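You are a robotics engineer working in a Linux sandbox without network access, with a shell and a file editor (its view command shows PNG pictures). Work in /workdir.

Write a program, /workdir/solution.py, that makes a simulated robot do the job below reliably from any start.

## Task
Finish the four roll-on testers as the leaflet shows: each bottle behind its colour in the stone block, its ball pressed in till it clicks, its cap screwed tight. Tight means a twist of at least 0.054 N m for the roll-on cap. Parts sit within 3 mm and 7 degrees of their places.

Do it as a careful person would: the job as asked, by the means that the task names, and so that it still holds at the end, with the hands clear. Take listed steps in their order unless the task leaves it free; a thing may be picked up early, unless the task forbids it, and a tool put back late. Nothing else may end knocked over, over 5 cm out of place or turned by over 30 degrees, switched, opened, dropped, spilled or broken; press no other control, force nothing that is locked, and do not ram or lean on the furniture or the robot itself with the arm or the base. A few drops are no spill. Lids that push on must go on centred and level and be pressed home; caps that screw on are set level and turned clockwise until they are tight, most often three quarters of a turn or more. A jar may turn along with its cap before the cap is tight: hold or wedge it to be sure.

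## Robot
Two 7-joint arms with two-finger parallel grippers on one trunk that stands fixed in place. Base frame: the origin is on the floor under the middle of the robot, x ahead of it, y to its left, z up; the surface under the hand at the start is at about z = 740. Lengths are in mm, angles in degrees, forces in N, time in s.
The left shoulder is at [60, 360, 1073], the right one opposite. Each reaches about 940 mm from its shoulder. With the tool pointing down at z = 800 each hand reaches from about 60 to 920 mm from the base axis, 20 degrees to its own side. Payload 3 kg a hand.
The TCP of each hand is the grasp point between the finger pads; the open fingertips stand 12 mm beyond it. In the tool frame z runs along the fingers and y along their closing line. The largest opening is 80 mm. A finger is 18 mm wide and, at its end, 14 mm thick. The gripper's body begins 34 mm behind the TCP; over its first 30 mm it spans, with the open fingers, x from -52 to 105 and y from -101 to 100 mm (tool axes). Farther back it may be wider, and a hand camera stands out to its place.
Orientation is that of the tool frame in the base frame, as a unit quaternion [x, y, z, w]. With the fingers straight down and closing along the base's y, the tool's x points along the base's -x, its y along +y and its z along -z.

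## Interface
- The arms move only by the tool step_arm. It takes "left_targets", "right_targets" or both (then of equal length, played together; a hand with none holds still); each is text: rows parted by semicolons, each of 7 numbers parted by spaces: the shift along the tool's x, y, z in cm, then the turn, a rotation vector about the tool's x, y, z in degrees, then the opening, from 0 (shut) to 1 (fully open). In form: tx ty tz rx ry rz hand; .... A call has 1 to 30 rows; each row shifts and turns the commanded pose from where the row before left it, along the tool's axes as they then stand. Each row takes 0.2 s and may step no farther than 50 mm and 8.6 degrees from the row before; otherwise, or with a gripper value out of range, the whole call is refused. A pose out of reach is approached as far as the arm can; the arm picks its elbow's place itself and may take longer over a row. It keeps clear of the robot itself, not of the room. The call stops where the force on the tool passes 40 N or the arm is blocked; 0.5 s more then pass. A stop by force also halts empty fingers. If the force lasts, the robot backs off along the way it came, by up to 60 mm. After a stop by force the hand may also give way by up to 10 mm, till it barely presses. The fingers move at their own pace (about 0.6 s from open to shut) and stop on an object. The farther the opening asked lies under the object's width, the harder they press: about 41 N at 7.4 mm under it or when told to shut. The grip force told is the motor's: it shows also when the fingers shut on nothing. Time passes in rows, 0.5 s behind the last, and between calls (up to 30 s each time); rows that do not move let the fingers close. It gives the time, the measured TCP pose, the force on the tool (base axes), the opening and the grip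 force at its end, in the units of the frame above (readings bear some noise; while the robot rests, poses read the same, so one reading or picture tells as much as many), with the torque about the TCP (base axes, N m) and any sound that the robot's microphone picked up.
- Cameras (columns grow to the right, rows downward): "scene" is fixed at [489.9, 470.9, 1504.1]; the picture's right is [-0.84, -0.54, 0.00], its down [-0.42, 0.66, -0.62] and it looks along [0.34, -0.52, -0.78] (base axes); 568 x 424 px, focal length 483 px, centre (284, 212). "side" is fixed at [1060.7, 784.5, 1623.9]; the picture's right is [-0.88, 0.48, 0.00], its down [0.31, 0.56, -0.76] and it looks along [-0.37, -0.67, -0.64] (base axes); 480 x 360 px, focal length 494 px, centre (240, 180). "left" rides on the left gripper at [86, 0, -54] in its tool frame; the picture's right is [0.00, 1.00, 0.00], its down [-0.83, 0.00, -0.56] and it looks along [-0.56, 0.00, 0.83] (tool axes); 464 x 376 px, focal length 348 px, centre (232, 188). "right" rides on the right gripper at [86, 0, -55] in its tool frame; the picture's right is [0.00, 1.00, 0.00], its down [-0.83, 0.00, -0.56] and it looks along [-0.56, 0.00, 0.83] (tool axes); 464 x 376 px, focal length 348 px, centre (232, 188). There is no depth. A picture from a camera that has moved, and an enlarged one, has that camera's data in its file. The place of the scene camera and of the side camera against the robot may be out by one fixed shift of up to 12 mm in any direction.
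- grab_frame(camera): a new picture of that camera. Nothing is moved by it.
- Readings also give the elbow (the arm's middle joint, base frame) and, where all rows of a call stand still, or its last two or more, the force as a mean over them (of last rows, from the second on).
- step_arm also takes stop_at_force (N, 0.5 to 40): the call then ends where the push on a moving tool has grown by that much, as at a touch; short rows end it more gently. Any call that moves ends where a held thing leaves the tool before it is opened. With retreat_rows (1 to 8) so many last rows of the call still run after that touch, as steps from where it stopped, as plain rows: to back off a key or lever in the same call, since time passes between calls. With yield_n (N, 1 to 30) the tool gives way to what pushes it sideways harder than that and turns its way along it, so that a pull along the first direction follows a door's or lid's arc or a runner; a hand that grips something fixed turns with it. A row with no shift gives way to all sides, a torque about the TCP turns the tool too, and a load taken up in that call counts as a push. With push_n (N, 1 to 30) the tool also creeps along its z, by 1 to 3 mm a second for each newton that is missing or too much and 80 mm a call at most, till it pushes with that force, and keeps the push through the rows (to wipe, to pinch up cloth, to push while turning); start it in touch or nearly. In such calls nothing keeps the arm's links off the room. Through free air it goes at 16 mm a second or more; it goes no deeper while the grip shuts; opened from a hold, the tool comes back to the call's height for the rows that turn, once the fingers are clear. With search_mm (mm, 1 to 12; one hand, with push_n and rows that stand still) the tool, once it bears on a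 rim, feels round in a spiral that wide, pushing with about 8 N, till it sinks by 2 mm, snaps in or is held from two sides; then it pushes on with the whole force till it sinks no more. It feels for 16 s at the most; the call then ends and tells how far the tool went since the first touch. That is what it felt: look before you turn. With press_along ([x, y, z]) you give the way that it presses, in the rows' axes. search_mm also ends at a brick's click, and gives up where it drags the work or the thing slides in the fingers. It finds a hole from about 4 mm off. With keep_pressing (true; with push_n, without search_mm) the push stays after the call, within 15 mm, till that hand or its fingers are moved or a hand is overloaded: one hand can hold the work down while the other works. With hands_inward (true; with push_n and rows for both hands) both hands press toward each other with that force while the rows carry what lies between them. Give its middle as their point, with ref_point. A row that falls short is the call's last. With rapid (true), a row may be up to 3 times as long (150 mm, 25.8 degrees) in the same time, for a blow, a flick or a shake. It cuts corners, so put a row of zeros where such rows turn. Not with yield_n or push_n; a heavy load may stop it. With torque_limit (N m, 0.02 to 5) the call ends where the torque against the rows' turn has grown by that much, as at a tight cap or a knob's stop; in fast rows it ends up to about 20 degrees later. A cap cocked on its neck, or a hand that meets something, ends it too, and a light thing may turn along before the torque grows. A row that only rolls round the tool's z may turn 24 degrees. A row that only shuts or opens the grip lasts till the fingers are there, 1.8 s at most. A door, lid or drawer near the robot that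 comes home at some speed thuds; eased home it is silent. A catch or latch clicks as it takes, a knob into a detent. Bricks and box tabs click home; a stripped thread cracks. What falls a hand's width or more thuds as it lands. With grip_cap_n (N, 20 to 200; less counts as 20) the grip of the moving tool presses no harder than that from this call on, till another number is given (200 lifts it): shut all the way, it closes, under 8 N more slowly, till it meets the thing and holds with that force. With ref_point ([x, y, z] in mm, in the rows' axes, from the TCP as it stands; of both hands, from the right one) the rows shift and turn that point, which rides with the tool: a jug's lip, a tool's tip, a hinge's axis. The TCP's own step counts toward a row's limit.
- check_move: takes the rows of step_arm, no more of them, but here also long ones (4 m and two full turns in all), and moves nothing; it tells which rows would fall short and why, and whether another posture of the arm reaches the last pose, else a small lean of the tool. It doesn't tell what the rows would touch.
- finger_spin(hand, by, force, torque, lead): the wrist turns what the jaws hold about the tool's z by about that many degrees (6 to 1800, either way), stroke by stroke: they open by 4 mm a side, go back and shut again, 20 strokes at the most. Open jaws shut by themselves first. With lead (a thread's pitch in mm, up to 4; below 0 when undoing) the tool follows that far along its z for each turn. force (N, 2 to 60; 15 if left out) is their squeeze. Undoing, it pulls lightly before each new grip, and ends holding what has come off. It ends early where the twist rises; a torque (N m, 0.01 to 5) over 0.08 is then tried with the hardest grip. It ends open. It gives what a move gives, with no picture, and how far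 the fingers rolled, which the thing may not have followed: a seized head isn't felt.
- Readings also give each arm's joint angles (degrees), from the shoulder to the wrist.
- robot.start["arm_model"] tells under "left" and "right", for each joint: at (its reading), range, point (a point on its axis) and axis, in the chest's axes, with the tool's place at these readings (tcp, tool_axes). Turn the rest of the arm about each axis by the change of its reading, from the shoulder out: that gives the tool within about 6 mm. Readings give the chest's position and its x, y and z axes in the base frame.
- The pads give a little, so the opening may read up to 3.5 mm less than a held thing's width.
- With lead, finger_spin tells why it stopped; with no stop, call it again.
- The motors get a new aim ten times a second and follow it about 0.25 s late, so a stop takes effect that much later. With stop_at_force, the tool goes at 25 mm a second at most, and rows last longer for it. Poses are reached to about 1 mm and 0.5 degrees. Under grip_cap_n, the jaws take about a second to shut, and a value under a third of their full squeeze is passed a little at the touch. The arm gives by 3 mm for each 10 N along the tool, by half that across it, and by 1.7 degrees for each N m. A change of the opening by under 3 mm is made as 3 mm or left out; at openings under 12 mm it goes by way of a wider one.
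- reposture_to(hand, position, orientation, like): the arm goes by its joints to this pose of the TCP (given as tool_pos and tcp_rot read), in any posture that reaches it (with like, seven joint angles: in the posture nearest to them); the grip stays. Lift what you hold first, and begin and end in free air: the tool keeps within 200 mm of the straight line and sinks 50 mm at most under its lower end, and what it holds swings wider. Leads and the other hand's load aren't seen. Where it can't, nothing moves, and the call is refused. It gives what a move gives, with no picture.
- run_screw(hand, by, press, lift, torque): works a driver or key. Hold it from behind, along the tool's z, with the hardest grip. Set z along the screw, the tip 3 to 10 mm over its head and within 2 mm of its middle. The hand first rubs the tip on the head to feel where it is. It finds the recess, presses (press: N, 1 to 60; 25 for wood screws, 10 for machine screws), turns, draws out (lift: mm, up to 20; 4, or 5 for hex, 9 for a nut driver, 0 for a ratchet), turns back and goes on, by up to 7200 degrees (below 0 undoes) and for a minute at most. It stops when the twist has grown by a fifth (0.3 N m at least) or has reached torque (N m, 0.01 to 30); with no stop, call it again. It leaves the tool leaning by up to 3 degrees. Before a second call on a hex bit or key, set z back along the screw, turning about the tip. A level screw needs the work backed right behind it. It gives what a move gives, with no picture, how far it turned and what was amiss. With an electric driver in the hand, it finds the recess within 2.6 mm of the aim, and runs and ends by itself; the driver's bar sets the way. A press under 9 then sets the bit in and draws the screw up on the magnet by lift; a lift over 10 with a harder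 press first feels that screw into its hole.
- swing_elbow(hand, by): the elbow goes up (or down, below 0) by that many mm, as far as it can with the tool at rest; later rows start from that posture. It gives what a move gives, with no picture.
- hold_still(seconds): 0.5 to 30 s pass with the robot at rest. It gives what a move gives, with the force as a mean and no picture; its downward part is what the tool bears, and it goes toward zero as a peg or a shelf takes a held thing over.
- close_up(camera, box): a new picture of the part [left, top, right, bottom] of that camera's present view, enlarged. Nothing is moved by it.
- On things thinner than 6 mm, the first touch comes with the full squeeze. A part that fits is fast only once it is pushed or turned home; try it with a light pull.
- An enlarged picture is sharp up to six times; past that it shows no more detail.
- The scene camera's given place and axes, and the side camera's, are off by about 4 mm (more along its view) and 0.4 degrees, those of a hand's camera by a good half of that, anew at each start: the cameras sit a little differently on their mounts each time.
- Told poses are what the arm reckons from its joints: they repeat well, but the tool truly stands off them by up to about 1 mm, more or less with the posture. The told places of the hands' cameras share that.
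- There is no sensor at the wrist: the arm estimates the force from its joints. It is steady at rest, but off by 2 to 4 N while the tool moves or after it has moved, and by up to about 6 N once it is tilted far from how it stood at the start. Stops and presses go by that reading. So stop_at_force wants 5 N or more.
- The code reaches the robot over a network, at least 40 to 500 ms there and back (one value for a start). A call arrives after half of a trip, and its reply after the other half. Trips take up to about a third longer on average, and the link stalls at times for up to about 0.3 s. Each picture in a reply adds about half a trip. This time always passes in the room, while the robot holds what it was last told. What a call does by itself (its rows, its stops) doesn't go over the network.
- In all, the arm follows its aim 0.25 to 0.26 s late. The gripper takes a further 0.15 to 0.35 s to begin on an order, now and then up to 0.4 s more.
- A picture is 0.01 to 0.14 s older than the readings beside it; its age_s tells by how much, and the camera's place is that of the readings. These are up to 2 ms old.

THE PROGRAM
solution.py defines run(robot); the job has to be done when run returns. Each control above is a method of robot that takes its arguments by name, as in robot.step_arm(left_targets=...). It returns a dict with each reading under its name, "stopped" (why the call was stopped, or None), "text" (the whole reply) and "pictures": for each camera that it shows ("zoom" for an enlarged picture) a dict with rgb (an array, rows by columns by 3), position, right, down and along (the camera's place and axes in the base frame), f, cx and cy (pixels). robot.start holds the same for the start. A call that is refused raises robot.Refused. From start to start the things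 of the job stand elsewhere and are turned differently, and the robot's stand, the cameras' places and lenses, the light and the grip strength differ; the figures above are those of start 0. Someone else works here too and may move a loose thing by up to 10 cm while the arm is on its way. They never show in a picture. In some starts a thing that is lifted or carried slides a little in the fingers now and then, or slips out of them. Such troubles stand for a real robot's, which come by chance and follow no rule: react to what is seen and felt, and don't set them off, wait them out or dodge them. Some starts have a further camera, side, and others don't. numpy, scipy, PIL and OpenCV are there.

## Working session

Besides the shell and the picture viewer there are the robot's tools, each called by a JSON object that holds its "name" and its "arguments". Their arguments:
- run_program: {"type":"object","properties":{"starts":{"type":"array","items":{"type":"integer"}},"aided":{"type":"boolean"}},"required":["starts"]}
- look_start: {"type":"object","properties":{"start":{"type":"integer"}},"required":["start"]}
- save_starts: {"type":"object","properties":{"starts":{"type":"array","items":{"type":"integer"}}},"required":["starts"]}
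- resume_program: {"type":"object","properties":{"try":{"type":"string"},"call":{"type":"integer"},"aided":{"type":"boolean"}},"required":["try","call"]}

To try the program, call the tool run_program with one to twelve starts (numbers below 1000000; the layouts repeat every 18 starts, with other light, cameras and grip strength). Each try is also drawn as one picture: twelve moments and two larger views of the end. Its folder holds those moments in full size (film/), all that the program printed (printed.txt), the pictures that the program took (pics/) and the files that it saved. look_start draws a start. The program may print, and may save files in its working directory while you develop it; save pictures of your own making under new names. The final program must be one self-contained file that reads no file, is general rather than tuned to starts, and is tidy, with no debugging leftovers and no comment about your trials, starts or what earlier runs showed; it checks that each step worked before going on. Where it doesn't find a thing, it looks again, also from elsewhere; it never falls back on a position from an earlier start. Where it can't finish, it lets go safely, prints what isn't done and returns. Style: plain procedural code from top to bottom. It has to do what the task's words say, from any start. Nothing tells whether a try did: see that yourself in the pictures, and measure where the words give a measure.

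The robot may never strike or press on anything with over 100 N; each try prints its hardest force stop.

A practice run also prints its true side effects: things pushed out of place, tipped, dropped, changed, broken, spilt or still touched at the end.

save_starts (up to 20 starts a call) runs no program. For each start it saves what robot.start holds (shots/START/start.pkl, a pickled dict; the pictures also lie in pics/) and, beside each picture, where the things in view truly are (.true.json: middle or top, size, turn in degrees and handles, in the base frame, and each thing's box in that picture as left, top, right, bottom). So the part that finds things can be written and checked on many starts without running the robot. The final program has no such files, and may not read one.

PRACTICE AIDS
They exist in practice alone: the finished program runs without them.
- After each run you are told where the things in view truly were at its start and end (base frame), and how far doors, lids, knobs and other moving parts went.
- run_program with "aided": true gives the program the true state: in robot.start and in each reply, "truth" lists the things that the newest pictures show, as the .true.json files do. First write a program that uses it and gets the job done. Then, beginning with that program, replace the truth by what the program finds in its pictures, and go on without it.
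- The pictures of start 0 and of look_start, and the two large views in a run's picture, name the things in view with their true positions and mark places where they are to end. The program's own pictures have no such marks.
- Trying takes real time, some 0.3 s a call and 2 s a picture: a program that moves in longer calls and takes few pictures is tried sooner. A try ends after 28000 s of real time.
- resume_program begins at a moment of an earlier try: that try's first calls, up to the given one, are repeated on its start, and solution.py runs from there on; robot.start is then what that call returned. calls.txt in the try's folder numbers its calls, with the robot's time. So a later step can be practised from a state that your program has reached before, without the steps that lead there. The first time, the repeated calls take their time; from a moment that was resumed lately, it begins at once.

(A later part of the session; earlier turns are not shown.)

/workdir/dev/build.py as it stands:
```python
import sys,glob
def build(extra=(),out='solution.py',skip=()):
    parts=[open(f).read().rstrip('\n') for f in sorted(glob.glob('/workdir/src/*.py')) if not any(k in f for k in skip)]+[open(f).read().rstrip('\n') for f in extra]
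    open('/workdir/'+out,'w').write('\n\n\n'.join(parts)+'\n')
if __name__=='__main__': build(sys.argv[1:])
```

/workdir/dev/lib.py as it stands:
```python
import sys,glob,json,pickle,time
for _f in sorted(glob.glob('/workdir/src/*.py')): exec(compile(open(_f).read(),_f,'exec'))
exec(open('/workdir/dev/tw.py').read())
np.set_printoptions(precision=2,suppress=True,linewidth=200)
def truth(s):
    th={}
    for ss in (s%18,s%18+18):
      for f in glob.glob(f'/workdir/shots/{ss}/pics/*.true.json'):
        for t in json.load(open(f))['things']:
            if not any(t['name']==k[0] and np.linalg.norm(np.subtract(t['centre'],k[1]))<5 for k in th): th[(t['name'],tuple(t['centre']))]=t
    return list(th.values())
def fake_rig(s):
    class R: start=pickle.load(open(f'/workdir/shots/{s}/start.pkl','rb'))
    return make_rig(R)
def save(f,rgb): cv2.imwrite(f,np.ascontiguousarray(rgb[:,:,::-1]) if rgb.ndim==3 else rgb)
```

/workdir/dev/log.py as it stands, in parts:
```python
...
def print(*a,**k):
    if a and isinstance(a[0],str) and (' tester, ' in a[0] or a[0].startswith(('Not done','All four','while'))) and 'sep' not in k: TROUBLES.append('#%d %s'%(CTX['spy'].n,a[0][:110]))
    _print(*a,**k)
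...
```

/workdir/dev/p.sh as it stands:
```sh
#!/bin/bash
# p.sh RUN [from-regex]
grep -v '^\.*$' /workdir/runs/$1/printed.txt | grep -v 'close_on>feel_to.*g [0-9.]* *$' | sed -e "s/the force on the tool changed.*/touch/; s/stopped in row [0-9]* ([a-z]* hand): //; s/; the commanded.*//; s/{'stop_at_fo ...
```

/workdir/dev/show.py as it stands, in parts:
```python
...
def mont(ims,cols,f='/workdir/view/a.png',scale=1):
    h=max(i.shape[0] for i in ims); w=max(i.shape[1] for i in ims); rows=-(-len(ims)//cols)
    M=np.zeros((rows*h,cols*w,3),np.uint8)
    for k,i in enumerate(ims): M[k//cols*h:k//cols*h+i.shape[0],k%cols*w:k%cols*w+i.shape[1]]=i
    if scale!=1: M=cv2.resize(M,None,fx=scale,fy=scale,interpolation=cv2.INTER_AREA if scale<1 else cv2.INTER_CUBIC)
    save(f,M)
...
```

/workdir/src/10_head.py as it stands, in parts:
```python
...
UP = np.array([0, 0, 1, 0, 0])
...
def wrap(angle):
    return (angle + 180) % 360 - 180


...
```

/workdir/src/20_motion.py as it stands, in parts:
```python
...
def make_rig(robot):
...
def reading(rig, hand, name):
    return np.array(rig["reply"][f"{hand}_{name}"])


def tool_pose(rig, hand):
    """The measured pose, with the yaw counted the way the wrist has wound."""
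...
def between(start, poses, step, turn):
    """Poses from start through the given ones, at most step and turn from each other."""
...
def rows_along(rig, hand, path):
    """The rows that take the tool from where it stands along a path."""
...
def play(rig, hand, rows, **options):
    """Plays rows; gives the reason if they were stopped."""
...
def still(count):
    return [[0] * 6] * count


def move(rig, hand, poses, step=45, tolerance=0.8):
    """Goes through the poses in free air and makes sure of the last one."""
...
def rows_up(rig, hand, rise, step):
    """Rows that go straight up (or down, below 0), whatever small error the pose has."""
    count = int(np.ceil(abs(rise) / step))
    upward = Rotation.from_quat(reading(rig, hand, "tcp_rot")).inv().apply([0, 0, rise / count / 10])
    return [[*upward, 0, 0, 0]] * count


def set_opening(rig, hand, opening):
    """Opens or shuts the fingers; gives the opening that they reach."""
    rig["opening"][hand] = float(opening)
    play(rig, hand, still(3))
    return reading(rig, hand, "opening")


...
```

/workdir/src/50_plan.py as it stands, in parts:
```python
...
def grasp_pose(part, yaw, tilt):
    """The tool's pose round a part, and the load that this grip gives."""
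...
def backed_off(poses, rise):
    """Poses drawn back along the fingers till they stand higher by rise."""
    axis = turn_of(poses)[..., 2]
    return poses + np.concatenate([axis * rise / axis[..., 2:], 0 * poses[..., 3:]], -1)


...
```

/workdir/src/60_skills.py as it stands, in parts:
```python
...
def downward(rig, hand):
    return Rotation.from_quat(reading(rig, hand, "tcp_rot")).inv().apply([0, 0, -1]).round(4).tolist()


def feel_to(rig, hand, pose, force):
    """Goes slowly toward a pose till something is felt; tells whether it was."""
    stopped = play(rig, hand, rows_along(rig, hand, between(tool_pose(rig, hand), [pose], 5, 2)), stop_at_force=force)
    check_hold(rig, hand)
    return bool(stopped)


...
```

```bash
cd /workdir && cat > dev/x1.py <<'EOF'
np.set_printoptions(precision=1,suppress=True,linewidth=200)
def run(robot):
    rig=make_rig(robot); h='right'; rig['opening'][h]=35.
    S=dict(rel=0,last=None)
    def tr():
        r=robot.grab_frame(camera=h); near=lambda n:[t for t in r['truth'] if n in t['name'] and np.hypot(t['centre'][0]-548,t['centre'][1]-15)<20][0]
        c,b=near('roll-on cap'),near('mint roll'); now=np.array([c['yaw'],b['yaw']])
        d=wrap(now-S['last']) if S['last'] is not None else now*0; S['last']=now; S['rel']+=d[0]-d[1]; S['tilt']=c['tilt']
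        return 'cap %d bottle %d rel %d at %s tilt %d'%(*d,S['rel'],c['centre'],c['tilt'])
    bottle=np.array([547.8,15,784.8,0,0]); cap=dict(kind='cap',pose=bottle+UP*40)
    grasp,load=grasp_pose(cap,45,0); tr()
    move(rig,h,[backed_off(grasp,30)])
    rng=np.random.default_rng(0)
    for n,p in enumerate([7]*11+[20]*110):
        off=np.array([*rng.uniform(-1,1,2),0,0,0])
        feel_to(rig,h,grasp+off,8); rig['opening'][h]=0; play(rig,h,still(3)); start=tool_pose(rig,h); g=reading(rig,h,'opening'),reading(rig,h,'grasp_force')
        rows=rows_along(rig,h,between(start,[start-[0,0,0,72,0]],10,8))
        play(rig,h,rows,push_n=p,press_along=downward(rig,h)); F=reading(rig,h,'ft_force'); dz=tool_pose(rig,h)[2]-start[2]
        play(rig,h,still(5),push_n=1.5,press_along=downward(rig,h)); 
        set_opening(rig,h,35); print(n,p,'g %.1f %.0f'%g,F,'dz %.1f'%dz,tr())
        if S['tilt']>=4: print('STUCK'); break
        move(rig,h,[grasp+UP*6],tolerance=2.5)
    print('-'*2400); print('strokes',n)
EOF
python3 dev/build.py dev/x1.py
```

```text
(no output)
```

{"name": "resume_program", "arguments": {"try": "020_start3", "call": 295, "aided": true}}

```text
start 3: the program ran to its end; ended at 513 s after 16 calls; force stops 0; side effects: roll lavender cap is still touched; picture: runs/024_start3/film.png
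truly, at the start (base frame, mm): stone tester block middle [572.0, 5.0, 754.0], turned 4.0 degrees; lavender roll-on bottle middle [638.0, 323.0, 775.0], turned -96.0 degrees; mint roll-on bottle middle [650.0, 110.0, 775.0], turned -90.0 degrees; calendula roll-on bottle middle [520.0, 137.0, 775.0], turned -43.0 degrees; rose roll-on bottle middle [658.0, 240.0, 775.0], turned 67.0 degrees; roller ball middle [683.0, -74.0, 765.0], turned -92.0 degrees; roll-on cap middle [619.0, -103.0, 754.0], turned -68.0 degrees; roller ball middle [682.0, -119.0, 765.0], turned -92.0 degrees; roll-on cap middle [577.0, -96.0, 754.0], turned -96.0 degrees; roller ball middle [681.0, -164.0, 765.0], turned -92.0 degrees; roll-on cap middle [495.0, -130.0, 754.0], turned -100.0 degrees; roller ball middle [679.0, -209.0, 765.0], turned -92.0 degrees; roll-on cap middle [540.0, -208.0, 750.0], turned -110.0 degrees; roller ball holder middle [681.0, -141.0, 751.0], turned -92.0 degrees; roll-on tester leaflet middle [853.0, 77.0, 873.0], turned -96.0 degrees
truly, at the end (base frame, mm): stone tester block middle [572.0, 5.0, 754.0], turned 4.0 degrees; lavender roll-on bottle middle [503.0, 11.0, 785.0], turned 157.0 degrees; mint roll-on bottle middle [549.0, 16.0, 786.0], turned -94.0 degrees; calendula roll-on bottle middle [594.0, 17.0, 785.0], turned -29.0 degrees; rose roll-on bottle middle [640.0, 20.0, 785.0], turned 67.0 degrees; roll-on cap middle [551.0, 19.0, 830.0], turned 43.0 degrees; roll-on cap middle [503.0, 11.0, 824.0], turned 51.0 degrees; roller ball middle [594.0, 17.0, 823.0], turned -121.0 degrees; roll-on cap middle [495.0, -130.0, 754.0], turned -100.0 degrees; roller ball middle [640.0, 20.0, 823.0], turned -76.0 degrees; roll-on cap middle [540.0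, -208.0, 750.0], turned -110.0 degrees; roller ball holder middle [682.0, -142.0, 751.0], turned -91.0 degrees; roll-on tester leaflet middle [853.0, 77.0, 873.0], turned -96.0 degrees; sage spray bottle middle [530.0, 561.0, 786.0], turned -90.0 degrees; nettle dropper bottle middle [596.0, 561.0, 791.0], turned -112.0 degrees; cayenne pill bottle middle [530.0, 627.0, 775.0], turned -101.0 degrees
40 [1.6 1.2 7.1] dz -1.2 cap -72 bottle -1 rel -139 at [551.0, 19.0, 830.0] tilt 5
STUCK
-----------------------------------------------------------------------------------------------------------------------------------------------------------------------------------------------------------------------------------------------------------------------------------------------------------------------------------------------------------------------------------------------------------------------------------------------------------------------------------------------------------------------------------------------------------------------------------------------------------------------------------------------------------------------------------------------------------------------------------------------------------------------------------------------------------------------------------------------------------------------------------------------------------------------------------------------------------------------------------------------------------------------------------------------------------------------------------------------------------------------------------------------------------------------------------------------------------------------------------------------------------------------------------------------------------------------------------------------------------------------------------------------------------------------------------------------------------------------------------------------------------------------------------------------------------------------------------------------------------------------------------------------------------------------------------------------------------------------------------------------------------------------------------------------------------------------------------------------------------------------------------------------------------------------------------------------------------------------------------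-------------------------------------------------------------------------------------------------------------------------------------------------------------------------------------------------------------------------------------------------------------------------------------------------------------------------------------------------------------------------------------------------------------------------------------------------------------------------------------------------------------
strokes 1
```

```bash
cd /workdir && cat runs/024_start3/printed.txt | cut -c1-200; cat runs/024_start3/calls.txt | tail -18 | cut -c1-330; ls runs/024_start3/pics | tail
```

```text
0 7 g 19.7 40 [-1.   1.3  8.8] dz -1.0 cap -71 bottle -3 rel -68 at [548.0, 14.0, 829.0] tilt 0
1 7 g 19.7 40 [1.6 1.2 7.1] dz -1.2 cap -72 bottle -1 rel -139 at [551.0, 19.0, 830.0] tilt 5
STUCK
--------------------------------------------------------------------------------------------------------------------------------------------------------------------------------------------------------
strokes 1
294 487.2 s step_arm
295 487.4 s grab_frame
296 487.7 s grab_frame
297 490.7 s step_arm
298 491.8 s step_arm
299 493.8 s step_arm
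300 495.5 s step_arm
301 498.0 s step_arm
302 499.7 s step_arm
303 501.4 s step_arm
304 501.6 s grab_frame
305 504.3 s step_arm
306 505.4 s step_arm
307 507.1 s step_arm
308 509.6 s step_arm
309 511.3 s step_arm
310 513.0 s step_arm
311 513.1 s grab_frame
341_right.json
341_right.png
342_right.json
342_right.png
350_right.json
350_right.png
358_right.json
358_right.png
```

```bash
cd /workdir/dev && python3 -c "
from show import *
ims=[cv2.imread('/workdir/runs/024_start3/pics/%s_right.png'%n)[...,::-1] for n in ('350','358')]
ims=[(255*(cv2.resize(i[120:376,100:364],None,fx=3,fy=3,interpolation=cv2.INTER_CUBIC)/255.)**0.6).astype(np.uint8) for i in ims]
mont(ims,2)"
```

```text
(no output)
```

View /workdir/view/a.png

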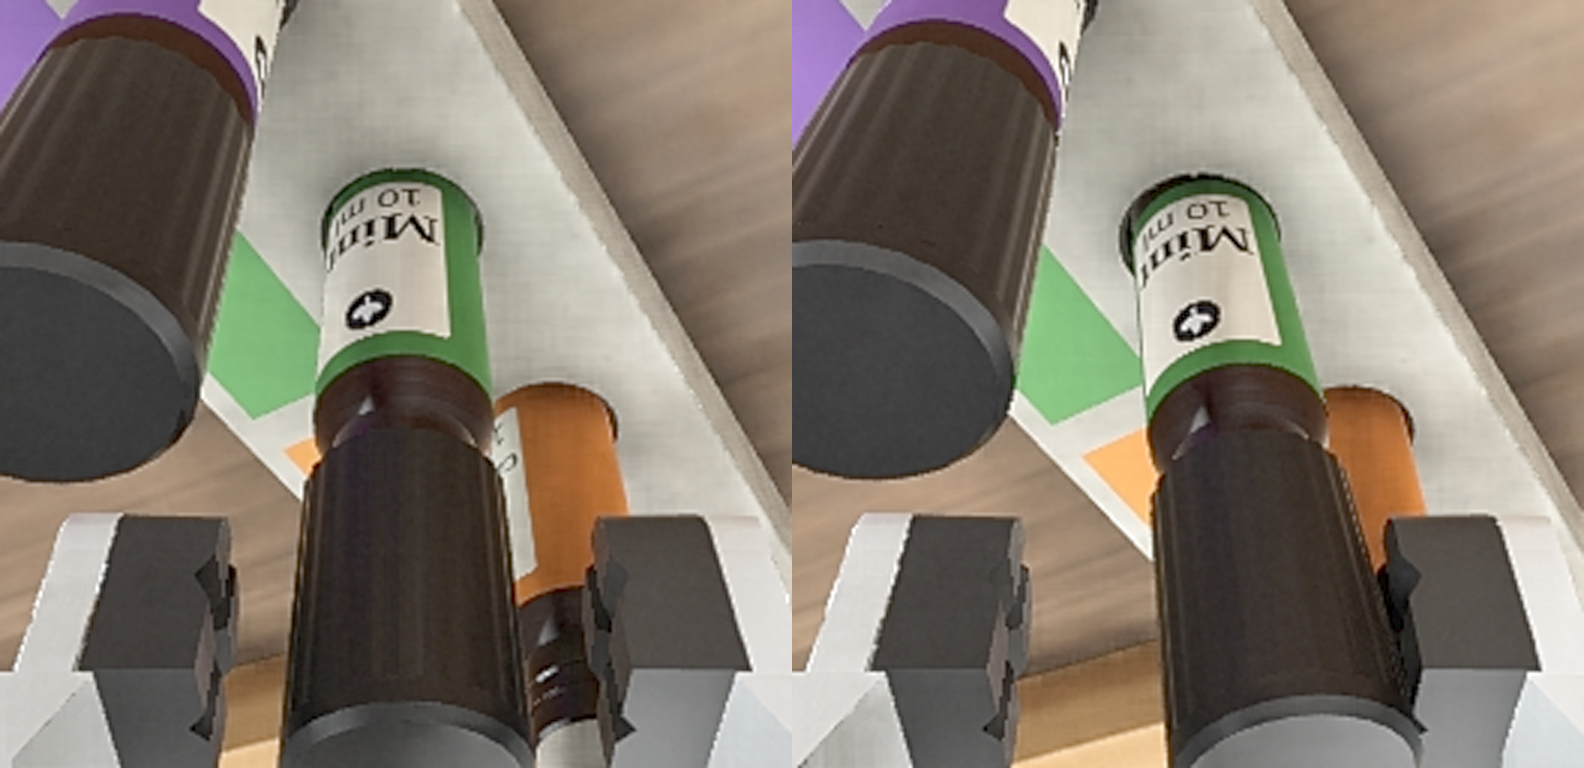

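```bash
cd /workdir && cat > dev/x2.py <<'EOF'
np.set_printoptions(precision=1,suppress=True,linewidth=200)
def run(robot):
    rig=make_rig(robot); h='right'; rig['opening'][h]=35.
    def tr(tag):
        r=robot.grab_frame(camera=h); near=lambda n:[t for t in r['truth'] if n in t['name'] and np.hypot(t['centre'][0]-548,t['centre'][1]-15)<30][0]
        c,b=near('roll-on cap'),near('mint roll')
        print(tag,tool_pose(rig,h),reading(rig,h,'ft_force'),'cap',c['centre'],c['yaw'],c['tilt'],'bottle',b['centre'],b['yaw'])
    play(rig,h,still(3)); tr('start')
    for k in range(6):
        play(rig,h,rows_up(rig,h,-2,2)); tr('down')
    for k in range(4):
        play(rig,h,rows_up(rig,h,4,2)); tr('up')
    print('-'*2400)
EOF
python3 dev/build.py dev/x2.py
```

```text
(no output)
```

{"name": "resume_program", "arguments": {"try": "024_start3", "call": 311, "aided": true}}

```text
start 3: the program ran to its end; ended at 527 s after 22 calls; force stops 0; side effects: none; picture: runs/025_start3/film.png
truly, at the start (base frame, mm): stone tester block middle [572.0, 5.0, 754.0], turned 4.0 degrees; lavender roll-on bottle middle [638.0, 323.0, 775.0], turned -96.0 degrees; mint roll-on bottle middle [650.0, 110.0, 775.0], turned -90.0 degrees; calendula roll-on bottle middle [520.0, 137.0, 775.0], turned -43.0 degrees; rose roll-on bottle middle [658.0, 240.0, 775.0], turned 67.0 degrees; roller ball middle [683.0, -74.0, 765.0], turned -92.0 degrees; roll-on cap middle [619.0, -103.0, 754.0], turned -68.0 degrees; roller ball middle [682.0, -119.0, 765.0], turned -92.0 degrees; roll-on cap middle [577.0, -96.0, 754.0], turned -96.0 degrees; roller ball middle [681.0, -164.0, 765.0], turned -92.0 degrees; roll-on cap middle [495.0, -130.0, 754.0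], turned -100.0 degrees; roller ball middle [679.0, -209.0, 765.0], turned -92.0 degrees; roll-on cap middle [540.0, -208.0, 750.0], turned -110.0 degrees; roller ball holder middle [681.0, -141.0, 751.0], turned -92.0 degrees; roll-on tester leaflet middle [853.0, 77.0, 873.0], turned -96.0 degrees
truly, at the end (base frame, mm): stone tester block middle [572.0, 5.0, 754.0], turned 4.0 degrees; lavender roll-on bottle middle [503.0, 11.0, 785.0], turned 157.0 degrees; mint roll-on bottle middle [549.0, 14.0, 785.0], turned -94.0 degrees; calendula roll-on bottle middle [594.0, 17.0, 785.0], turned -29.0 degrees; rose roll-on bottle middle [640.0, 20.0, 785.0], turned 67.0 degrees; roll-on cap middle [549.0, 14.0, 829.0], turned 44.0 degrees; roll-on cap middle [503.0, 11.0, 824.0], turned 51.0 degrees; roller ball middle [594.0, 17.0, 823.0], turned -121.0 degrees; roll-on cap middle [495.0, -130.0, 754.0], turned -100.0 degrees; roller ball middle [640.0, 20.0, 823.0], turned -76.0 degrees; roll-on cap middle [540.0, -208.0, 750.0], turned -110.0 degrees; roller ball holder middle [682.0, -142.0, 751.0], turned -91.0 degrees; roll-on tester leaflet middle [853.0, 77.0, 873.0], turned -96.0 degrees; sage spray bottle middle [530.0, 561.0, 786.0], turned -90.0 degrees; nettle dropper bottle middle [596.0, 561.0, 791.0], turned -112.0 degrees; cayenne pill bottle middle [530.0, 627.0, 775.0], turned -101.0 degrees
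.7 -27.1  -0.7] [ 1.6  0.2 -2.6] cap [549.0, 14.0, 829.0] 44.0 0 bottle [549.0, 14.0, 785.0] -94.0
---------------------------------------------------------------------------------------------------------------------------------------------------------------------------------------------------------------------------------------------------------------------------------------------------------------------------------------------------------------------------------------------------------------------------------------------------------------------------------------------------------------------------------------------------------------------------------------------------------------------------------------------------------------------------------------------------------------------------------------------------------------------------------------------------------------------------------------------------------------------------------------------------------------------------------------------------------------------------------------------------------------------------------------------------------------------------------------------------------------------------------------------------------------------------------------------------------------------------------------------------------------------------------------------------------------------------------------------------------------------------------------------------------------------------------------------------------------------------------------------------------------------------------------------------------------------------------------------------------------------------------------------------------------------------------------------------------------------------------------------------------------------------------------------------------------------------------------------------------------------------------------------------------------------------------------------------------------------------------------------------------------------------------------------------------------------------------------------------------------------------------------------------------------------------------------------------------------------------------------------------------------------------------------------------------------------------------------------------------------------------------------------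---------------------------------------------------------------------------------------------------
```

```bash
cd /workdir && cat runs/025_start3/printed.txt | cut -c1-200
```

```text
start [547.3  13.8 834.8 -27.1  -0.7] [ 2.   0.3 -0.3] cap [551.0, 19.0, 830.0] 43.0 5 bottle [549.0, 16.0, 786.0] -94.0
down [547.6  13.8 832.8 -27.1  -0.7] [1.4 1.6 1.1] cap [549.0, 14.0, 829.0] 44.0 0 bottle [549.0, 14.0, 785.0] -94.0
down [547.4  13.9 830.5 -27.1  -0.7] [2.1 1.4 1.2] cap [549.0, 14.0, 829.0] 44.0 0 bottle [549.0, 14.0, 785.0] -94.0
down [547.3  13.9 828.6 -27.1  -0.7] [2.2 1.7 1.7] cap [549.0, 14.0, 829.0] 44.0 0 bottle [549.0, 14.0, 785.0] -94.0
down [547.2  13.8 826.5 -27.1  -0.7] [1.8 1.6 1.4] cap [549.0, 14.0, 829.0] 44.0 0 bottle [549.0, 14.0, 785.0] -94.0
down [547.4  13.9 824.8 -27.1  -0.7] [2.4 1.3 2.3] cap [549.0, 14.0, 829.0] 44.0 0 bottle [549.0, 14.0, 785.0] -94.0
down [547.4  14.  822.7 -27.1  -0.7] [1.1 0.2 2.2] cap [549.0, 14.0, 829.0] 44.0 0 bottle [549.0, 14.0, 785.0] -94.0
up [547.3  13.9 827.  -27.1  -0.7] [ 1.3 -0.4  0.1] cap [549.0, 14.0, 829.0] 44.0 0 bottle [549.0, 14.0, 785.0] -94.0
up [547.4  14.1 830.8 -27.1  -0.7] [ 1.6  0.1 -1.1] cap [549.0, 14.0, 829.0] 44.0 0 bottle [549.0, 14.0, 785.0] -94.0
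up [547.2  13.9 834.4 -27.1  -0.7] [ 0.3  0.5 -2.3] cap [549.0, 14.0, 829.0] 44.0 0 bottle [549.0, 14.0, 785.0] -94.0
up [547.2  14.1 838.7 -27.1  -0.7] [ 1.6  0.2 -2.6] cap [549.0, 14.0, 829.0] 44.0 0 bottle [549.0, 14.0, 785.0] -94.0
--------------------------------------------------------------------------------------------------------------------------------------------------------------------------------------------------------
```

```bash
cd /workdir && python3 - <<'EOF'
s=open('dev/x1.py').read()
s=s.replace("""        if S['tilt']>=4: print('STUCK'); break
""","""        play(rig,h,rows_up(rig,h,-3,1.5)+still(1))
        if S['tilt']>=3:
            print('   STUCK ->',tr()); S['n']=S.get('n',0)+1
            if S['tilt']>=3: print('STILL STUCK'); break
""").replace("print('strokes',n)","print('strokes',n,'stuck',S.get('n'))").replace("[7]*11+[20]*110","[7]*11+[20]*60+[7]*60")
open('dev/x1.py','w').write(s)
EOF
python3 dev/build.py dev/x1.py
```

```text
(no output)
```

{"name": "resume_program", "arguments": {"try": "020_start3", "call": 295, "aided": true}}

```text
start 3: the program ran to its end; ended at 516 s after 19 calls; force stops 0; side effects: roll lavender cap is still touched; picture: runs/026_start3/film.png
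truly, at the start (base frame, mm): stone tester block middle [572.0, 5.0, 754.0], turned 4.0 degrees; lavender roll-on bottle middle [638.0, 323.0, 775.0], turned -96.0 degrees; mint roll-on bottle middle [650.0, 110.0, 775.0], turned -90.0 degrees; calendula roll-on bottle middle [520.0, 137.0, 775.0], turned -43.0 degrees; rose roll-on bottle middle [658.0, 240.0, 775.0], turned 67.0 degrees; roller ball middle [683.0, -74.0, 765.0], turned -92.0 degrees; roll-on cap middle [619.0, -103.0, 754.0], turned -68.0 degrees; roller ball middle [682.0, -119.0, 765.0], turned -92.0 degrees; roll-on cap middle [577.0, -96.0, 754.0], turned -96.0 degrees; roller ball middle [681.0, -164.0, 765.0], turned -92.0 degrees; roll-on cap middle [495.0, -130.0, 754.0], turned -100.0 degrees; roller ball middle [679.0, -209.0, 765.0], turned -92.0 degrees; roll-on cap middle [540.0, -208.0, 750.0], turned -110.0 degrees; roller ball holder middle [681.0, -141.0, 751.0], turned -92.0 degrees; roll-on tester leaflet middle [853.0, 77.0, 873.0], turned -96.0 degrees
truly, at the end (base frame, mm): stone tester block middle [572.0, 5.0, 754.0], turned 4.0 degrees; lavender roll-on bottle middle [503.0, 11.0, 785.0], turned 157.0 degrees; mint roll-on bottle middle [550.0, 16.0, 785.0], turned -93.0 degrees; calendula roll-on bottle middle [594.0, 17.0, 785.0], turned -29.0 degrees; rose roll-on bottle middle [640.0, 20.0, 785.0], turned 67.0 degrees; roll-on cap middle [551.0, 20.0, 829.0], turned 44.0 degrees; roll-on cap middle [503.0, 11.0, 824.0], turned 51.0 degrees; roller ball middle [594.0, 17.0, 823.0], turned -121.0 degrees; roll-on cap middle [495.0, -130.0, 754.0], turned -100.0 degrees; roller ball middle [640.0, 20.0, 823.0], turned -76.0 degrees; roll-on cap middle [540.0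, -208.0, 750.0], turned -110.0 degrees; roller ball holder middle [682.0, -142.0, 751.0], turned -91.0 degrees; roll-on tester leaflet middle [853.0, 77.0, 873.0], turned -96.0 degrees; sage spray bottle middle [530.0, 561.0, 786.0], turned -90.0 degrees; nettle dropper bottle middle [596.0, 561.0, 791.0], turned -112.0 degrees; cayenne pill bottle middle [530.0, 627.0, 775.0], turned -101.0 degrees
5
   STUCK -> cap 0 bottle 0 rel -139 at [551.0, 20.0, 829.0] tilt 5
STILL STUCK
-------------------------------------------------------------------------------------------------------------------------------------------------------------------------------------------------------------------------------------------------------------------------------------------------------------------------------------------------------------------------------------------------------------------------------------------------------------------------------------------------------------------------------------------------------------------------------------------------------------------------------------------------------------------------------------------------------------------------------------------------------------------------------------------------------------------------------------------------------------------------------------------------------------------------------------------------------------------------------------------------------------------------------------------------------------------------------------------------------------------------------------------------------------------------------------------------------------------------------------------------------------------------------------------------------------------------------------------------------------------------------------------------------------------------------------------------------------------------------------------------------------------------------------------------------------------------------------------------------------------------------------------------------------------------------------------------------------------------------------------------------------------------------------------------------------------------------------------------------------------------------------------------------------------------------------------------------------------------------------------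-----------------------------------------------------------------------------------------------------------------------------------------------------------------------------------------------------------------------------------------------------------------------------------------------------------------------------------------------------------------------------------------------------------------------------------------------------------------------------------------------------
strokes 1 stuck 1
```

```bash
cd /workdir && head -18 runs/026_start3/printed.txt | cut -c1-200; grep -B1 STUCK runs/026_start3/printed.txt | cut -c1-200; tail -1 runs/026_start3/printed.txt
```

```text
0 7 g 19.7 40 [0.3 1.2 5.6] dz -1.0 cap -71 bottle 0 rel -71 at [548.0, 14.0, 829.0] tilt 0
1 7 g 19.7 40 [1.3 1.2 6.4] dz -0.7 cap -71 bottle -3 rel -139 at [551.0, 19.0, 829.0] tilt 5
   STUCK -> cap 0 bottle 0 rel -139 at [551.0, 20.0, 829.0] tilt 5
STILL STUCK
--------------------------------------------------------------------------------------------------------------------------------------------------------------------------------------------------------
strokes 1 stuck 1
1 7 g 19.7 40 [1.3 1.2 6.4] dz -0.7 cap -71 bottle -3 rel -139 at [551.0, 19.0, 829.0] tilt 5
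   STUCK -> cap 0 bottle 0 rel -139 at [551.0, 20.0, 829.0] tilt 5
STILL STUCK
strokes 1 stuck 1
```

```bash
cd /workdir && tail -4 runs/026_start3/calls.txt; sed -i "s/    play(rig,h,still(3)); tr('start')/    tr('start'); play(rig,h,still(3)); tr('wait'); play(rig,h,still(10)); tr('wait')/" dev/x2.py && python3 dev/build.py dev/x2.py
```

```text
311 514.3 s step_arm
312 514.4 s grab_frame
313 515.8 s step_arm
314 516.0 s grab_frame
```

{"name": "resume_program", "arguments": {"try": "026_start3", "call": 314, "aided": true}}

```text
start 3: the program ran to its end; ended at 533 s after 25 calls; force stops 0; side effects: none; picture: runs/027_start3/film.png
truly, at the start (base frame, mm): stone tester block middle [572.0, 5.0, 754.0], turned 4.0 degrees; lavender roll-on bottle middle [638.0, 323.0, 775.0], turned -96.0 degrees; mint roll-on bottle middle [650.0, 110.0, 775.0], turned -90.0 degrees; calendula roll-on bottle middle [520.0, 137.0, 775.0], turned -43.0 degrees; rose roll-on bottle middle [658.0, 240.0, 775.0], turned 67.0 degrees; roller ball middle [683.0, -74.0, 765.0], turned -92.0 degrees; roll-on cap middle [619.0, -103.0, 754.0], turned -68.0 degrees; roller ball middle [682.0, -119.0, 765.0], turned -92.0 degrees; roll-on cap middle [577.0, -96.0, 754.0], turned -96.0 degrees; roller ball middle [681.0, -164.0, 765.0], turned -92.0 degrees; roll-on cap middle [495.0, -130.0, 754.0], turned -100.0 degrees; roller ball middle [679.0, -209.0, 765.0], turned -92.0 degrees; roll-on cap middle [540.0, -208.0, 750.0], turned -110.0 degrees; roller ball holder middle [681.0, -141.0, 751.0], turned -92.0 degrees; roll-on tester leaflet middle [853.0, 77.0, 873.0], turned -96.0 degrees
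truly, at the end (base frame, mm): stone tester block middle [572.0, 5.0, 754.0], turned 4.0 degrees; lavender roll-on bottle middle [503.0, 11.0, 785.0], turned 157.0 degrees; mint roll-on bottle middle [549.0, 14.0, 785.0], turned -91.0 degrees; calendula roll-on bottle middle [594.0, 17.0, 785.0], turned -29.0 degrees; rose roll-on bottle middle [640.0, 20.0, 785.0], turned 67.0 degrees; roll-on cap middle [549.0, 14.0, 829.0], turned 45.0 degrees; roll-on cap middle [503.0, 11.0, 824.0], turned 51.0 degrees; roller ball middle [594.0, 17.0, 823.0], turned -121.0 degrees; roll-on cap middle [495.0, -130.0, 754.0], turned -100.0 degrees; roller ball middle [640.0, 20.0, 823.0], turned -76.0 degrees; roll-on cap middle [540.0, -208.0, 750.0], turned -110.0 degrees; roller ball holder middle [682.0, -142.0, 751.0], turned -91.0 degrees; roll-on tester leaflet middle [853.0, 77.0, 873.0], turned -96.0 degrees; sage spray bottle middle [530.0, 561.0, 786.0], turned -90.0 degrees; nettle dropper bottle middle [596.0, 561.0, 791.0], turned -112.0 degrees; cayenne pill bottle middle [530.0, 627.0, 775.0], turned -101.0 degrees
.8 -27.2  -0.2] [ 0.4  0.6 -0.1] cap [549.0, 14.0, 829.0] 45.0 0 bottle [549.0, 14.0, 785.0] -91.0
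------------------------------------------------------------------------------------------------------------------------------------------------------------------------------------------------------------------------------------------------------------------------------------------------------------------------------------------------------------------------------------------------------------------------------------------------------------------------------------------------------------------------------------------------------------------------------------------------------------------------------------------------------------------------------------------------------------------------------------------------------------------------------------------------------------------------------------------------------------------------------------------------------------------------------------------------------------------------------------------------------------------------------------------------------------------------------------------------------------------------------------------------------------------------------------------------------------------------------------------------------------------------------------------------------------------------------------------------------------------------------------------------------------------------------------------------------------------------------------------------------------------------------------------------------------------------------------------------------------------------------------------------------------------------------------------------------------------------------------------------------------------------------------------------------------------------------------------------------------------------------------------------------------------------------------------------------------------------------------------------------------------------------------------------------------------------------------------------------------------------------------------------------------------------------------------------------------------------------------------------------------------------------------------------------------------------------------------------------------------------------------------------------------------------------------------------------------------------------------------------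
```

```bash
cd /workdir && cat runs/027_start3/printed.txt | cut -c1-200
```

```text
start [547.4  14.2 834.1 -27.2   0. ] [1.3 1.  7.5] cap [551.0, 20.0, 829.0] 44.0 5 bottle [550.0, 16.0, 785.0] -93.0
wait [547.4  14.2 834.1 -27.2   0. ] [1.3 1.  7.4] cap [551.0, 20.0, 829.0] 44.0 5 bottle [550.0, 16.0, 785.0] -93.0
wait [547.4  14.2 834.1 -27.2   0. ] [1.4 1.  7.4] cap [551.0, 20.0, 829.0] 44.0 5 bottle [550.0, 16.0, 785.0] -93.0
down [547.9  14.9 833.9 -27.1  -0. ] [ 0.7  0.9 10.7] cap [551.0, 20.0, 829.0] 44.0 6 bottle [550.0, 16.0, 785.0] -93.0
down [548.2  15.3 833.7 -27.2   0.1] [ 0.8  0.7 12.9] cap [552.0, 21.0, 829.0] 44.0 6 bottle [550.0, 16.0, 785.0] -92.0
down [548.6  15.7 833.3 -27.1   0.1] [ 1.   0.8 15.9] cap [552.0, 21.0, 829.0] 44.0 7 bottle [550.0, 16.0, 785.0] -92.0
down [545.7  13.  822.5 -27.2  -0.3] [ 0.2  0.3 -2.7] cap [548.0, 12.0, 829.0] 45.0 1 bottle [548.0, 13.0, 785.0] -91.0
down [546.7  13.9 820.  -27.2  -0.2] [-0.4  1.7 -0.1] cap [549.0, 14.0, 829.0] 45.0 0 bottle [549.0, 14.0, 785.0] -91.0
down [546.9  14.  818.9 -27.2  -0.2] [-0.3  1.4  0.4] cap [549.0, 14.0, 829.0] 45.0 0 bottle [549.0, 14.0, 785.0] -91.0
up [546.7  13.7 822.  -27.2  -0.2] [ 0.2  1.5 -1.2] cap [549.0, 14.0, 829.0] 45.0 0 bottle [549.0, 14.0, 785.0] -91.0
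up [547.   13.9 826.2 -27.2  -0.2] [-0.5  0.2 -1.4] cap [549.0, 14.0, 829.0] 45.0 0 bottle [549.0, 14.0, 785.0] -91.0
up [547.   13.9 830.  -27.2  -0.2] [ 0.7  0.6 -0.7] cap [549.0, 14.0, 829.0] 45.0 0 bottle [549.0, 14.0, 785.0] -91.0
up [546.7  13.8 834.8 -27.2  -0.2] [ 0.4  0.6 -0.1] cap [549.0, 14.0, 829.0] 45.0 0 bottle [549.0, 14.0, 785.0] -91.0
--------------------------------------------------------------------------------------------------------------------------------------------------------------------------------------------------------
```

```bash
cd /workdir && cat > dev/x1.py <<'EOF'
np.set_printoptions(precision=1,suppress=True,linewidth=200)
def run(robot):
    rig=make_rig(robot); h='right'; rig['opening'][h]=35.
    S=dict(rel=0,last=None)
    def tr():
        r=robot.grab_frame(camera=h); near=lambda n:[t for t in r['truth'] if n in t['name'] and np.hypot(t['centre'][0]-548,t['centre'][1]-15)<20][0]
        c,b=near('roll-on cap'),near('mint roll'); now=np.array([c['yaw'],b['yaw']])
        d=wrap(now-S['last']) if S['last'] is not None else now*0; S['last']=now; S['rel']+=d[0]-d[1]; S['tilt']=c['tilt']
        return 'cap %d bottle %d rel %d at %s tilt %d'%(*d,S['rel'],c['centre'],c['tilt'])
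    axis=np.array([548,14.7,835.3]); tr()
    def at(yaw,dx,tilt,off):
        return np.array([*(axis+off+dx*np.array([np.cos(np.radians(yaw)),np.sin(np.radians(yaw)),0])),yaw,tilt])
    move(rig,h,[backed_off(at(45,0,0,0),30)])
    rng=np.random.default_rng(0); count={}
    for n,(p,dx,tilt) in enumerate([(7,5.5,0)]*11+[(20,5.5,0)]*50+[(20,0,12)]*50+[(20,0,0)]*50):
        off=np.array([*rng.uniform(-1,1,2),0]); grasp=at(45,dx,tilt,off)
        move(rig,h,[grasp+UP*6],tolerance=2.5)
        feel_to(rig,h,grasp,8); rig['opening'][h]=0; play(rig,h,still(3)); start=tool_pose(rig,h); g=reading(rig,h,'opening'),reading(rig,h,'grasp_force')
        rows=rows_along(rig,h,[at(45-8*k,dx,tilt,off)+start-grasp for k in range(1,10)])
        play(rig,h,rows,push_n=p,press_along=downward(rig,h)); F=reading(rig,h,'ft_force'); dz=tool_pose(rig,h)[2]-start[2]
        play(rig,h,still(5),push_n=1.5,press_along=downward(rig,h)); 
        set_opening(rig,h,35); print(n,p,dx,tilt,'g %.1f %.0f'%g,F,'dz %.1f'%dz,tr())
        if S['tilt']>=3:
            count[dx,tilt]=count.get((dx,tilt),0)+1
            for k in range(8):
                play(rig,h,rows_up(rig,h,-2,2)); print('   STUCK ->',tool_pose(rig,h),reading(rig,h,'ft_force'),tr())
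                if S['tilt']<3: break
            else: print('STILL STUCK'); break
    print('-'*2400); print('strokes',n,'stuck',count)
EOF
python3 dev/build.py dev/x1.py
```

```text
(no output)
```

{"name": "resume_program", "arguments": {"try": "020_start3", "call": 295, "aided": true}}

```text
start 3: the program ran to its end; ended at 2371 s after 1130 calls; force stops 0; side effects: none; picture: runs/028_start3/film.png
truly, at the start (base frame, mm): stone tester block middle [572.0, 5.0, 754.0], turned 4.0 degrees; lavender roll-on bottle middle [638.0, 323.0, 775.0], turned -96.0 degrees; mint roll-on bottle middle [650.0, 110.0, 775.0], turned -90.0 degrees; calendula roll-on bottle middle [520.0, 137.0, 775.0], turned -43.0 degrees; rose roll-on bottle middle [658.0, 240.0, 775.0], turned 67.0 degrees; roller ball middle [683.0, -74.0, 765.0], turned -92.0 degrees; roll-on cap middle [619.0, -103.0, 754.0], turned -68.0 degrees; roller ball middle [682.0, -119.0, 765.0], turned -92.0 degrees; roll-on cap middle [577.0, -96.0, 754.0], turned -96.0 degrees; roller ball middle [681.0, -164.0, 765.0], turned -92.0 degrees; roll-on cap middle [495.0, -130.0, 754.0], turned -100.0 degrees; roller ball middle [679.0, -209.0, 765.0], turned -92.0 degrees; roll-on cap middle [540.0, -208.0, 750.0], turned -110.0 degrees; roller ball holder middle [681.0, -141.0, 751.0], turned -92.0 degrees; roll-on tester leaflet middle [853.0, 77.0, 873.0], turned -96.0 degrees
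truly, at the end (base frame, mm): stone tester block middle [572.0, 6.0, 754.0], turned 3.0 degrees; lavender roll-on bottle middle [503.0, 12.0, 785.0], turned 156.0 degrees; mint roll-on bottle middle [548.0, 15.0, 785.0], turned -118.0 degrees; calendula roll-on bottle middle [594.0, 18.0, 785.0], turned -30.0 degrees; rose roll-on bottle middle [640.0, 20.0, 785.0], turned 66.0 degrees; roll-on cap middle [548.0, 15.0, 824.0], turned 158.0 degrees; roll-on cap middle [503.0, 12.0, 824.0], turned 50.0 degrees; roller ball middle [594.0, 18.0, 823.0], turned -121.0 degrees; roll-on cap middle [495.0, -130.0, 754.0], turned -100.0 degrees; roller ball middle [640.0, 20.0, 823.0], turned -76.0 degrees; roll-on cap middle [540.0, -208.0, 750.0], turned -110.0 degrees; roller ball holder middle [682.0, -142.0, 751.0], turned -91.0 degrees; roll-on tester leaflet middle [853.0, 77.0, 873.0], turned -96.0 degrees; sage spray bottle middle [530.0, 561.0, 786.0], turned -90.0 degrees; nettle dropper bottle middle [596.0, 561.0, 791.0], turned -112.0 degrees; cayenne pill bottle middle [530.0, 627.0, 775.0], turned -101.0 degrees
-1.3 19.2] dz -0.6 cap -72 bottle -72 rel -720 at [548.0, 15.0, 824.0] tilt 0
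------------------------------------------------------------------------------------------------------------------------------------------------------------------------------------------------------------------------------------------------------------------------------------------------------------------------------------------------------------------------------------------------------------------------------------------------------------------------------------------------------------------------------------------------------------------------------------------------------------------------------------------------------------------------------------------------------------------------------------------------------------------------------------------------------------------------------------------------------------------------------------------------------------------------------------------------------------------------------------------------------------------------------------------------------------------------------------------------------------------------------------------------------------------------------------------------------------------------------------------------------------------------------------------------------------------------------------------------------------------------------------------------------------------------------------------------------------------------------------------------------------------------------------------------------------------------------------------------------------------------------------------------------------------------------------------------------------------------------------------------------------------------------------------------------------------------------------------------------------------------------------------------------------------------------------------------------------------------------------------------------------------------------------------------------------------------------------------------------------------------------------------------------------------------------------------------------------------------------------------------------------------------------------------------------------------------------------------------------------------------------------------------------------------------------------------------------------------------------------------------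
strokes 160 stuck {}
```

```bash
cd /workdir && head -18 runs/028_start3/printed.txt | cut -c1-200; grep -B1 STUCK runs/028_start3/printed.txt | cut -c1-200; tail -1 runs/028_start3/printed.txt
```

```text
0 7 5.5 0 g 19.7 41 [-0.1  3.   7.4] dz -1.0 cap -71 bottle -1 rel -70 at [548.0, 14.0, 829.0] tilt 0
1 7 5.5 0 g 19.7 40 [0.9 1.6 7.3] dz -0.6 cap -73 bottle -3 rel -140 at [549.0, 14.0, 829.0] tilt 0
2 7 5.5 0 g 19.4 40 [ 1.9 -3.7  7.4] dz -0.5 cap -71 bottle -1 rel -210 at [549.0, 14.0, 828.0] tilt 0
3 7 5.5 0 g 20.0 40 [ 0.3 -0.1  3.5] dz -0.8 cap -72 bottle -1 rel -281 at [548.0, 14.0, 828.0] tilt 0
4 7 5.5 0 g 19.7 40 [ 1.9 -0.1  6.1] dz -0.6 cap -72 bottle -3 rel -350 at [548.0, 14.0, 827.0] tilt 0
5 7 5.5 0 g 19.7 40 [0.3 1.4 5.2] dz -0.5 cap -72 bottle -3 rel -419 at [549.0, 14.0, 826.0] tilt 0
6 7 5.5 0 g 19.7 40 [0.5 0.5 7.2] dz -0.7 cap -72 bottle -3 rel -488 at [549.0, 14.0, 826.0] tilt 0
7 7 5.5 0 g 19.7 40 [ 0.1 -0.2  5.7] dz -0.6 cap -72 bottle -2 rel -558 at [548.0, 14.0, 825.0] tilt 0
8 7 5.5 0 g 19.7 40 [-0.4  1.3  6. ] dz -0.8 cap -72 bottle -2 rel -628 at [548.0, 14.0, 825.0] tilt 0
9 7 5.5 0 g 19.7 40 [0.2 0.  7. ] dz -0.9 cap -71 bottle -3 rel -696 at [548.0, 14.0, 824.0] tilt 0
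10 7 5.5 0 g 19.7 40 [2.5 1.  5.6] dz -0.3 cap -72 bottle -67 rel -701 at [548.0, 14.0, 824.0] tilt 0
11 20 5.5 0 g 19.7 40 [ 2.2 -2.  18.8] dz -0.7 cap -68 bottle -49 rel -720 at [549.0, 14.0, 824.0] tilt 0
12 20 5.5 0 g 19.7 41 [-0.1 -4.  18.6] dz -0.4 cap -73 bottle -73 rel -720 at [548.0, 14.0, 824.0] tilt 0
13 20 5.5 0 g 19.7 40 [ 0.4 -3.2 17.6] dz -0.3 cap -70 bottle -70 rel -720 at [549.0, 14.0, 824.0] tilt 0
14 20 5.5 0 g 19.7 40 [-1.1 -3.5 20.2] dz -0.3 cap -73 bottle -74 rel -719 at [548.0, 14.0, 824.0] tilt 0
15 20 5.5 0 g 19.7 40 [ 0.6 -2.5 19.9] dz -0.3 cap -73 bottle -72 rel -720 at [548.0, 14.0, 824.0] tilt 0
16 20 5.5 0 g 19.7 40 [ 0.  -3.5 19. ] dz -0.5 cap -71 bottle -71 rel -720 at [548.0, 14.0, 824.0] tilt 0
17 20 5.5 0 g 19.7 40 [-0.3 -1.3 20.2] dz -0.6 cap -73 bottle -73 rel -720 at [548.0, 14.0, 824.0] tilt 0
strokes 160 stuck {}
```

```bash
cd /workdir && for r in 021_start3 022_start3; do echo == $r; cut -c1-190 runs/$r/printed.txt | head -24; done; echo; dev/p.sh 020_start3 '#29[0-9] ' 150 | head -24
```

```text
== 021_start3
shut [548.1  14.9 835.3  44.9  -0.4] [ 0.1  0.1 -0.4] g 19.7 39.8  
 turned [550.5  14.9 834.  -27.2   0.2] [-2.4 -6.8 26.7] g 19.7 40.3  
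 open [548.   14.8 833.1 -27.   -0.1] [0.2 1.8 0. ] g 34.8 0.1  [([548.0, 14.0, 829.0], 0)]
shut [547.8  15.6 835.2  44.9   0.1] [ 1.2  0.6 -0.6] g 19.7 40.4  
 turned [550.2  15.1 834.1 -27.2   0.6] [-1.9 -6.7 26.1] g 19.7 39.9  
 open [548.9  14.5 834.5 -27.2   0.7] [ 1.4 -0.3 -0.6] g 34.5 0.0  [([548.0, 14.0, 829.0], 0)]
shut [548.2  14.9 835.1  45.2  -0.3] [2.5 0.6 0.8] g 19.7 40.1  
 turned [550.1  15.1 833.8 -27.1  -0.1] [-1.3 -5.8 24.9] g 19.7 40.2  
 open [548.9  14.3 834.3 -27.1   0.1] [0.8 0.8 0.7] g 34.5 0.1  [([549.0, 14.0, 828.0], 0)]
shut [547.9  14.6 835.9  45.   -0. ] [1.  0.1 0.3] g 20.0 40.2  
 turned [551.   15.2 834.4 -27.1   0.2] [-2.8 -5.3 26.7] g 20.0 40.3  
 open [547.9  14.4 832.7 -27.1  -0.4] [ 1.   1.6 -0.6] g 34.8 0.1  [([548.0, 14.0, 828.0], 0)]
shut [547.7  15.2 835.1  44.9   0.1] [-0.5  0.4  0.7] g 20.0 39.8  
 turned [550.7  14.9 833.9 -26.7   1. ] [-2.  -7.  28.2] g 20.0 39.9  
 open [547.9  14.6 832.8 -26.7   0.3] [ 0.2  0.3 -0.6] g 34.8 0.1  [([548.0, 14.0, 827.0], 0)]
shut [547.9  14.4 835.4  44.9   0.2] [0.1 1.3 0.2] g 19.7 40.0  
 turned [550.5  15.4 834.4 -27.2   1. ] [-1.2 -7.2 31. ] g 19.7 40.3  
 open [547.9  15.2 833.8 -27.2   0.3] [1.4 0.3 0.8] g 34.8 0.0  [([548.0, 14.0, 826.0], 0)]
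shut [547.8  15.5 835.7  45.    0.2] [-0.8  0.8  0.9] g 19.7 39.3  
 turned [551.3  15.2 834.4 -27.    0.8] [-2.6 -4.5 27.8] g 19.7 40.2  
 open [548.1  14.6 833.8 -27.1   0.3] [ 1.4  0.5 -0.7] g 34.8 0.1  [([548.0, 14.0, 826.0], 0)]
shut [547.7  14.5 834.6  44.8  -0.4] [-0.3 -0.3  0.6] g 19.7 40.3  
 turned [550.5  14.6 833.4 -26.8   0.3] [-2.6 -6.5 27.9] g 19.7 40.2  
 open [547.7  14.4 832.3 -26.9  -0.2] [ 0.3  0.8 -0.1] g 34.8 0.2  [([548.0, 14.0, 825.0], 0)]
== 022_start3
start [547.2  14.4 832.1 -27.3   0.5] [ 1.6 -0.6  2.4] g 34.5 0.1  [([572.0, 6.0, 754.0], 0, 4.0), ([549.0, 17.0, 786.0], 5, -79.0), ([551.0, 20.0, 827.0], 5, 117.0)]
up [547.6  14.8 835.8 -27.3   0.6] [ 0.7 -0.6 -1.7] g 34.5 0.0  [([572.0, 6.0, 754.0], 0, 4.0), ([550.0, 17.0, 789.0], 5, -79.0), ([551.0, 20.0, 831.0], 5, 117.0)]
shut [547.9  15.1 835.9 -27.3   0.5] [ 1.   0.9 -1. ] g 19.7 39.9  [([572.0, 6.0, 754.0], 0, 4.0), ([548.0, 14.0, 789.0], 1, -79.0), ([548.0, 15.0, 830.0], 1, 117.0)]
down [547.8  14.9 832.3 -27.3   0.5] [2.1 0.7 1.5] g 19.7 40.3  [([572.0, 6.0, 754.0], 0, 4.0), ([548.0, 14.0, 785.0], 1, -79.0), ([548.0, 15.0, 826.0], 1, 117.0)]
open [547.7  14.7 831.8 -27.3   0.4] [ 1.5 -1.3  1.5] g 34.5 0.0  [([572.0, 6.0, 754.0], 0, 4.0), ([550.0, 17.0, 786.0], 5, -79.0), ([551.0, 20.0, 827.0], 6, 117.0)]
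up [547.5  14.8 835.6 -27.3   0.5] [ 1.1 -0.1 -1. ] g 34.5 0.2  [([572.0, 6.0, 754.0], 0, 4.0), ([549.0, 17.0, 789.0], 5, -79.0), ([551.0, 20.0, 830.0], 5, 117.0)]
----------------------------------------------------------------------------------------------------------------------------------------------------------------------------------------------

#293 arc right [549.7 14.4 834.5 45. 0. ] -30.0 look -30.0
 block True [572.3 5.3 767.8 3.7 0. ]
 locate green in block [547.8 15. 784.8 0. 0. ] moved [-1. 1.2 -0. 0. ] q 0.68 err [-1.2 1. -0.2] tilt 0
 block True [574.3 5.6 767.8 3.5 0. ]
 locate green in block [550.7 14.2 784.8 0. 0. ] moved [0. 0. 0. 0.] q 0.00 err [ -2.3 -5.8 -40.2] tilt 1
green tester, cap: the bottle is not where it was seen
 #371 reposture left [-24.7 -33.1 26.3 152.5 -4.4 60.2 -40.3] -> [-12.6, -33.7, 13.0, 152.3, 8.7, 60.8, -51.3] 
#379 SURVEY table 739.8 block [571.9 7. 767.8 3.6 0. ] holder [ 680.1 -141.8 761.8 -90.7 0. ] leaflet [757.7 84.9 739.8 -96. 0. ] missing 0 [{'bottle'
 cap[ 540 -207 750 71 -90] cap[ 495 -129 754 0 0] cap[554 -6 778 156 -90]
#380 plan cap right cost 0 [ 494.8 -129.1 764.8 30. 0. ] [548.3 15.6 834.3 30. 0. ] 
 #381 reposture right [-28.2 -34.3 30.8 152. -10.5 61.5 -34.7] -> [-13.2, -33.6, 13.9, 151.8, 8.9, 61.5, -51.1] 
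 #382 637s pick_up>travel>move r [495.1, -128.9, 802.6] F [0.7, 0.9, -0.3] g 35.4 thud
 locate cap [ 495.6 -129.5 754.3 -0. -0. ] moved [ 0.8 -0.4 0. -0. ] q 0.90 err [0.6 0.5 0.3] tilt 0
 ribs 0.11 0.87
 held: true-believed in tool frame [-1.7 -0.3 -0.1] tilt 0 believed 0
 block True [573. 6.3 768. 3.5 0. ]
 locate green in block [549.4 14.9 785. 0. 0. ] moved [0. 0. 0. 0.] q 0.00 err [-44.6 -2.1 0. ] tilt 0
green tester, cap: the bottle is not where it was seen
 held: true-believed in tool frame [-0.9 0.4 -0.3] tilt 0 believed 0
 #394 651s lay_aside>set_down>feel_to r sf5 [556.0, 205.3, 765.2] F [1.1, -0.2, 0.8] g 20.3 touch
#415 SURVEY table 739.8 block [571.9 7.1 767.8 3.7 0. ] holder [ 680.1 -142.1 761.8 -90.7 0. ] leaflet [757.9 84.3 739.8 -96. 0. ] missing 0 [{'bottle
 cap[ 540 -207 750 71 -90] cap[ 471 -344 750 116 -90] cap[553 205 754 0 0]
#416 plan cap left cost 2 [ 552.8 205.2 764.8 -135. 0. ] [ 548.3 15.6 834.3 -150. 0. ] 
 locate cap [552.9 204.3 754.3 0. -0. ] moved [ 0.1 -0.9 -0. 0. ] q 0.88 err [-1.1 0.3 0.3] tilt 0
```

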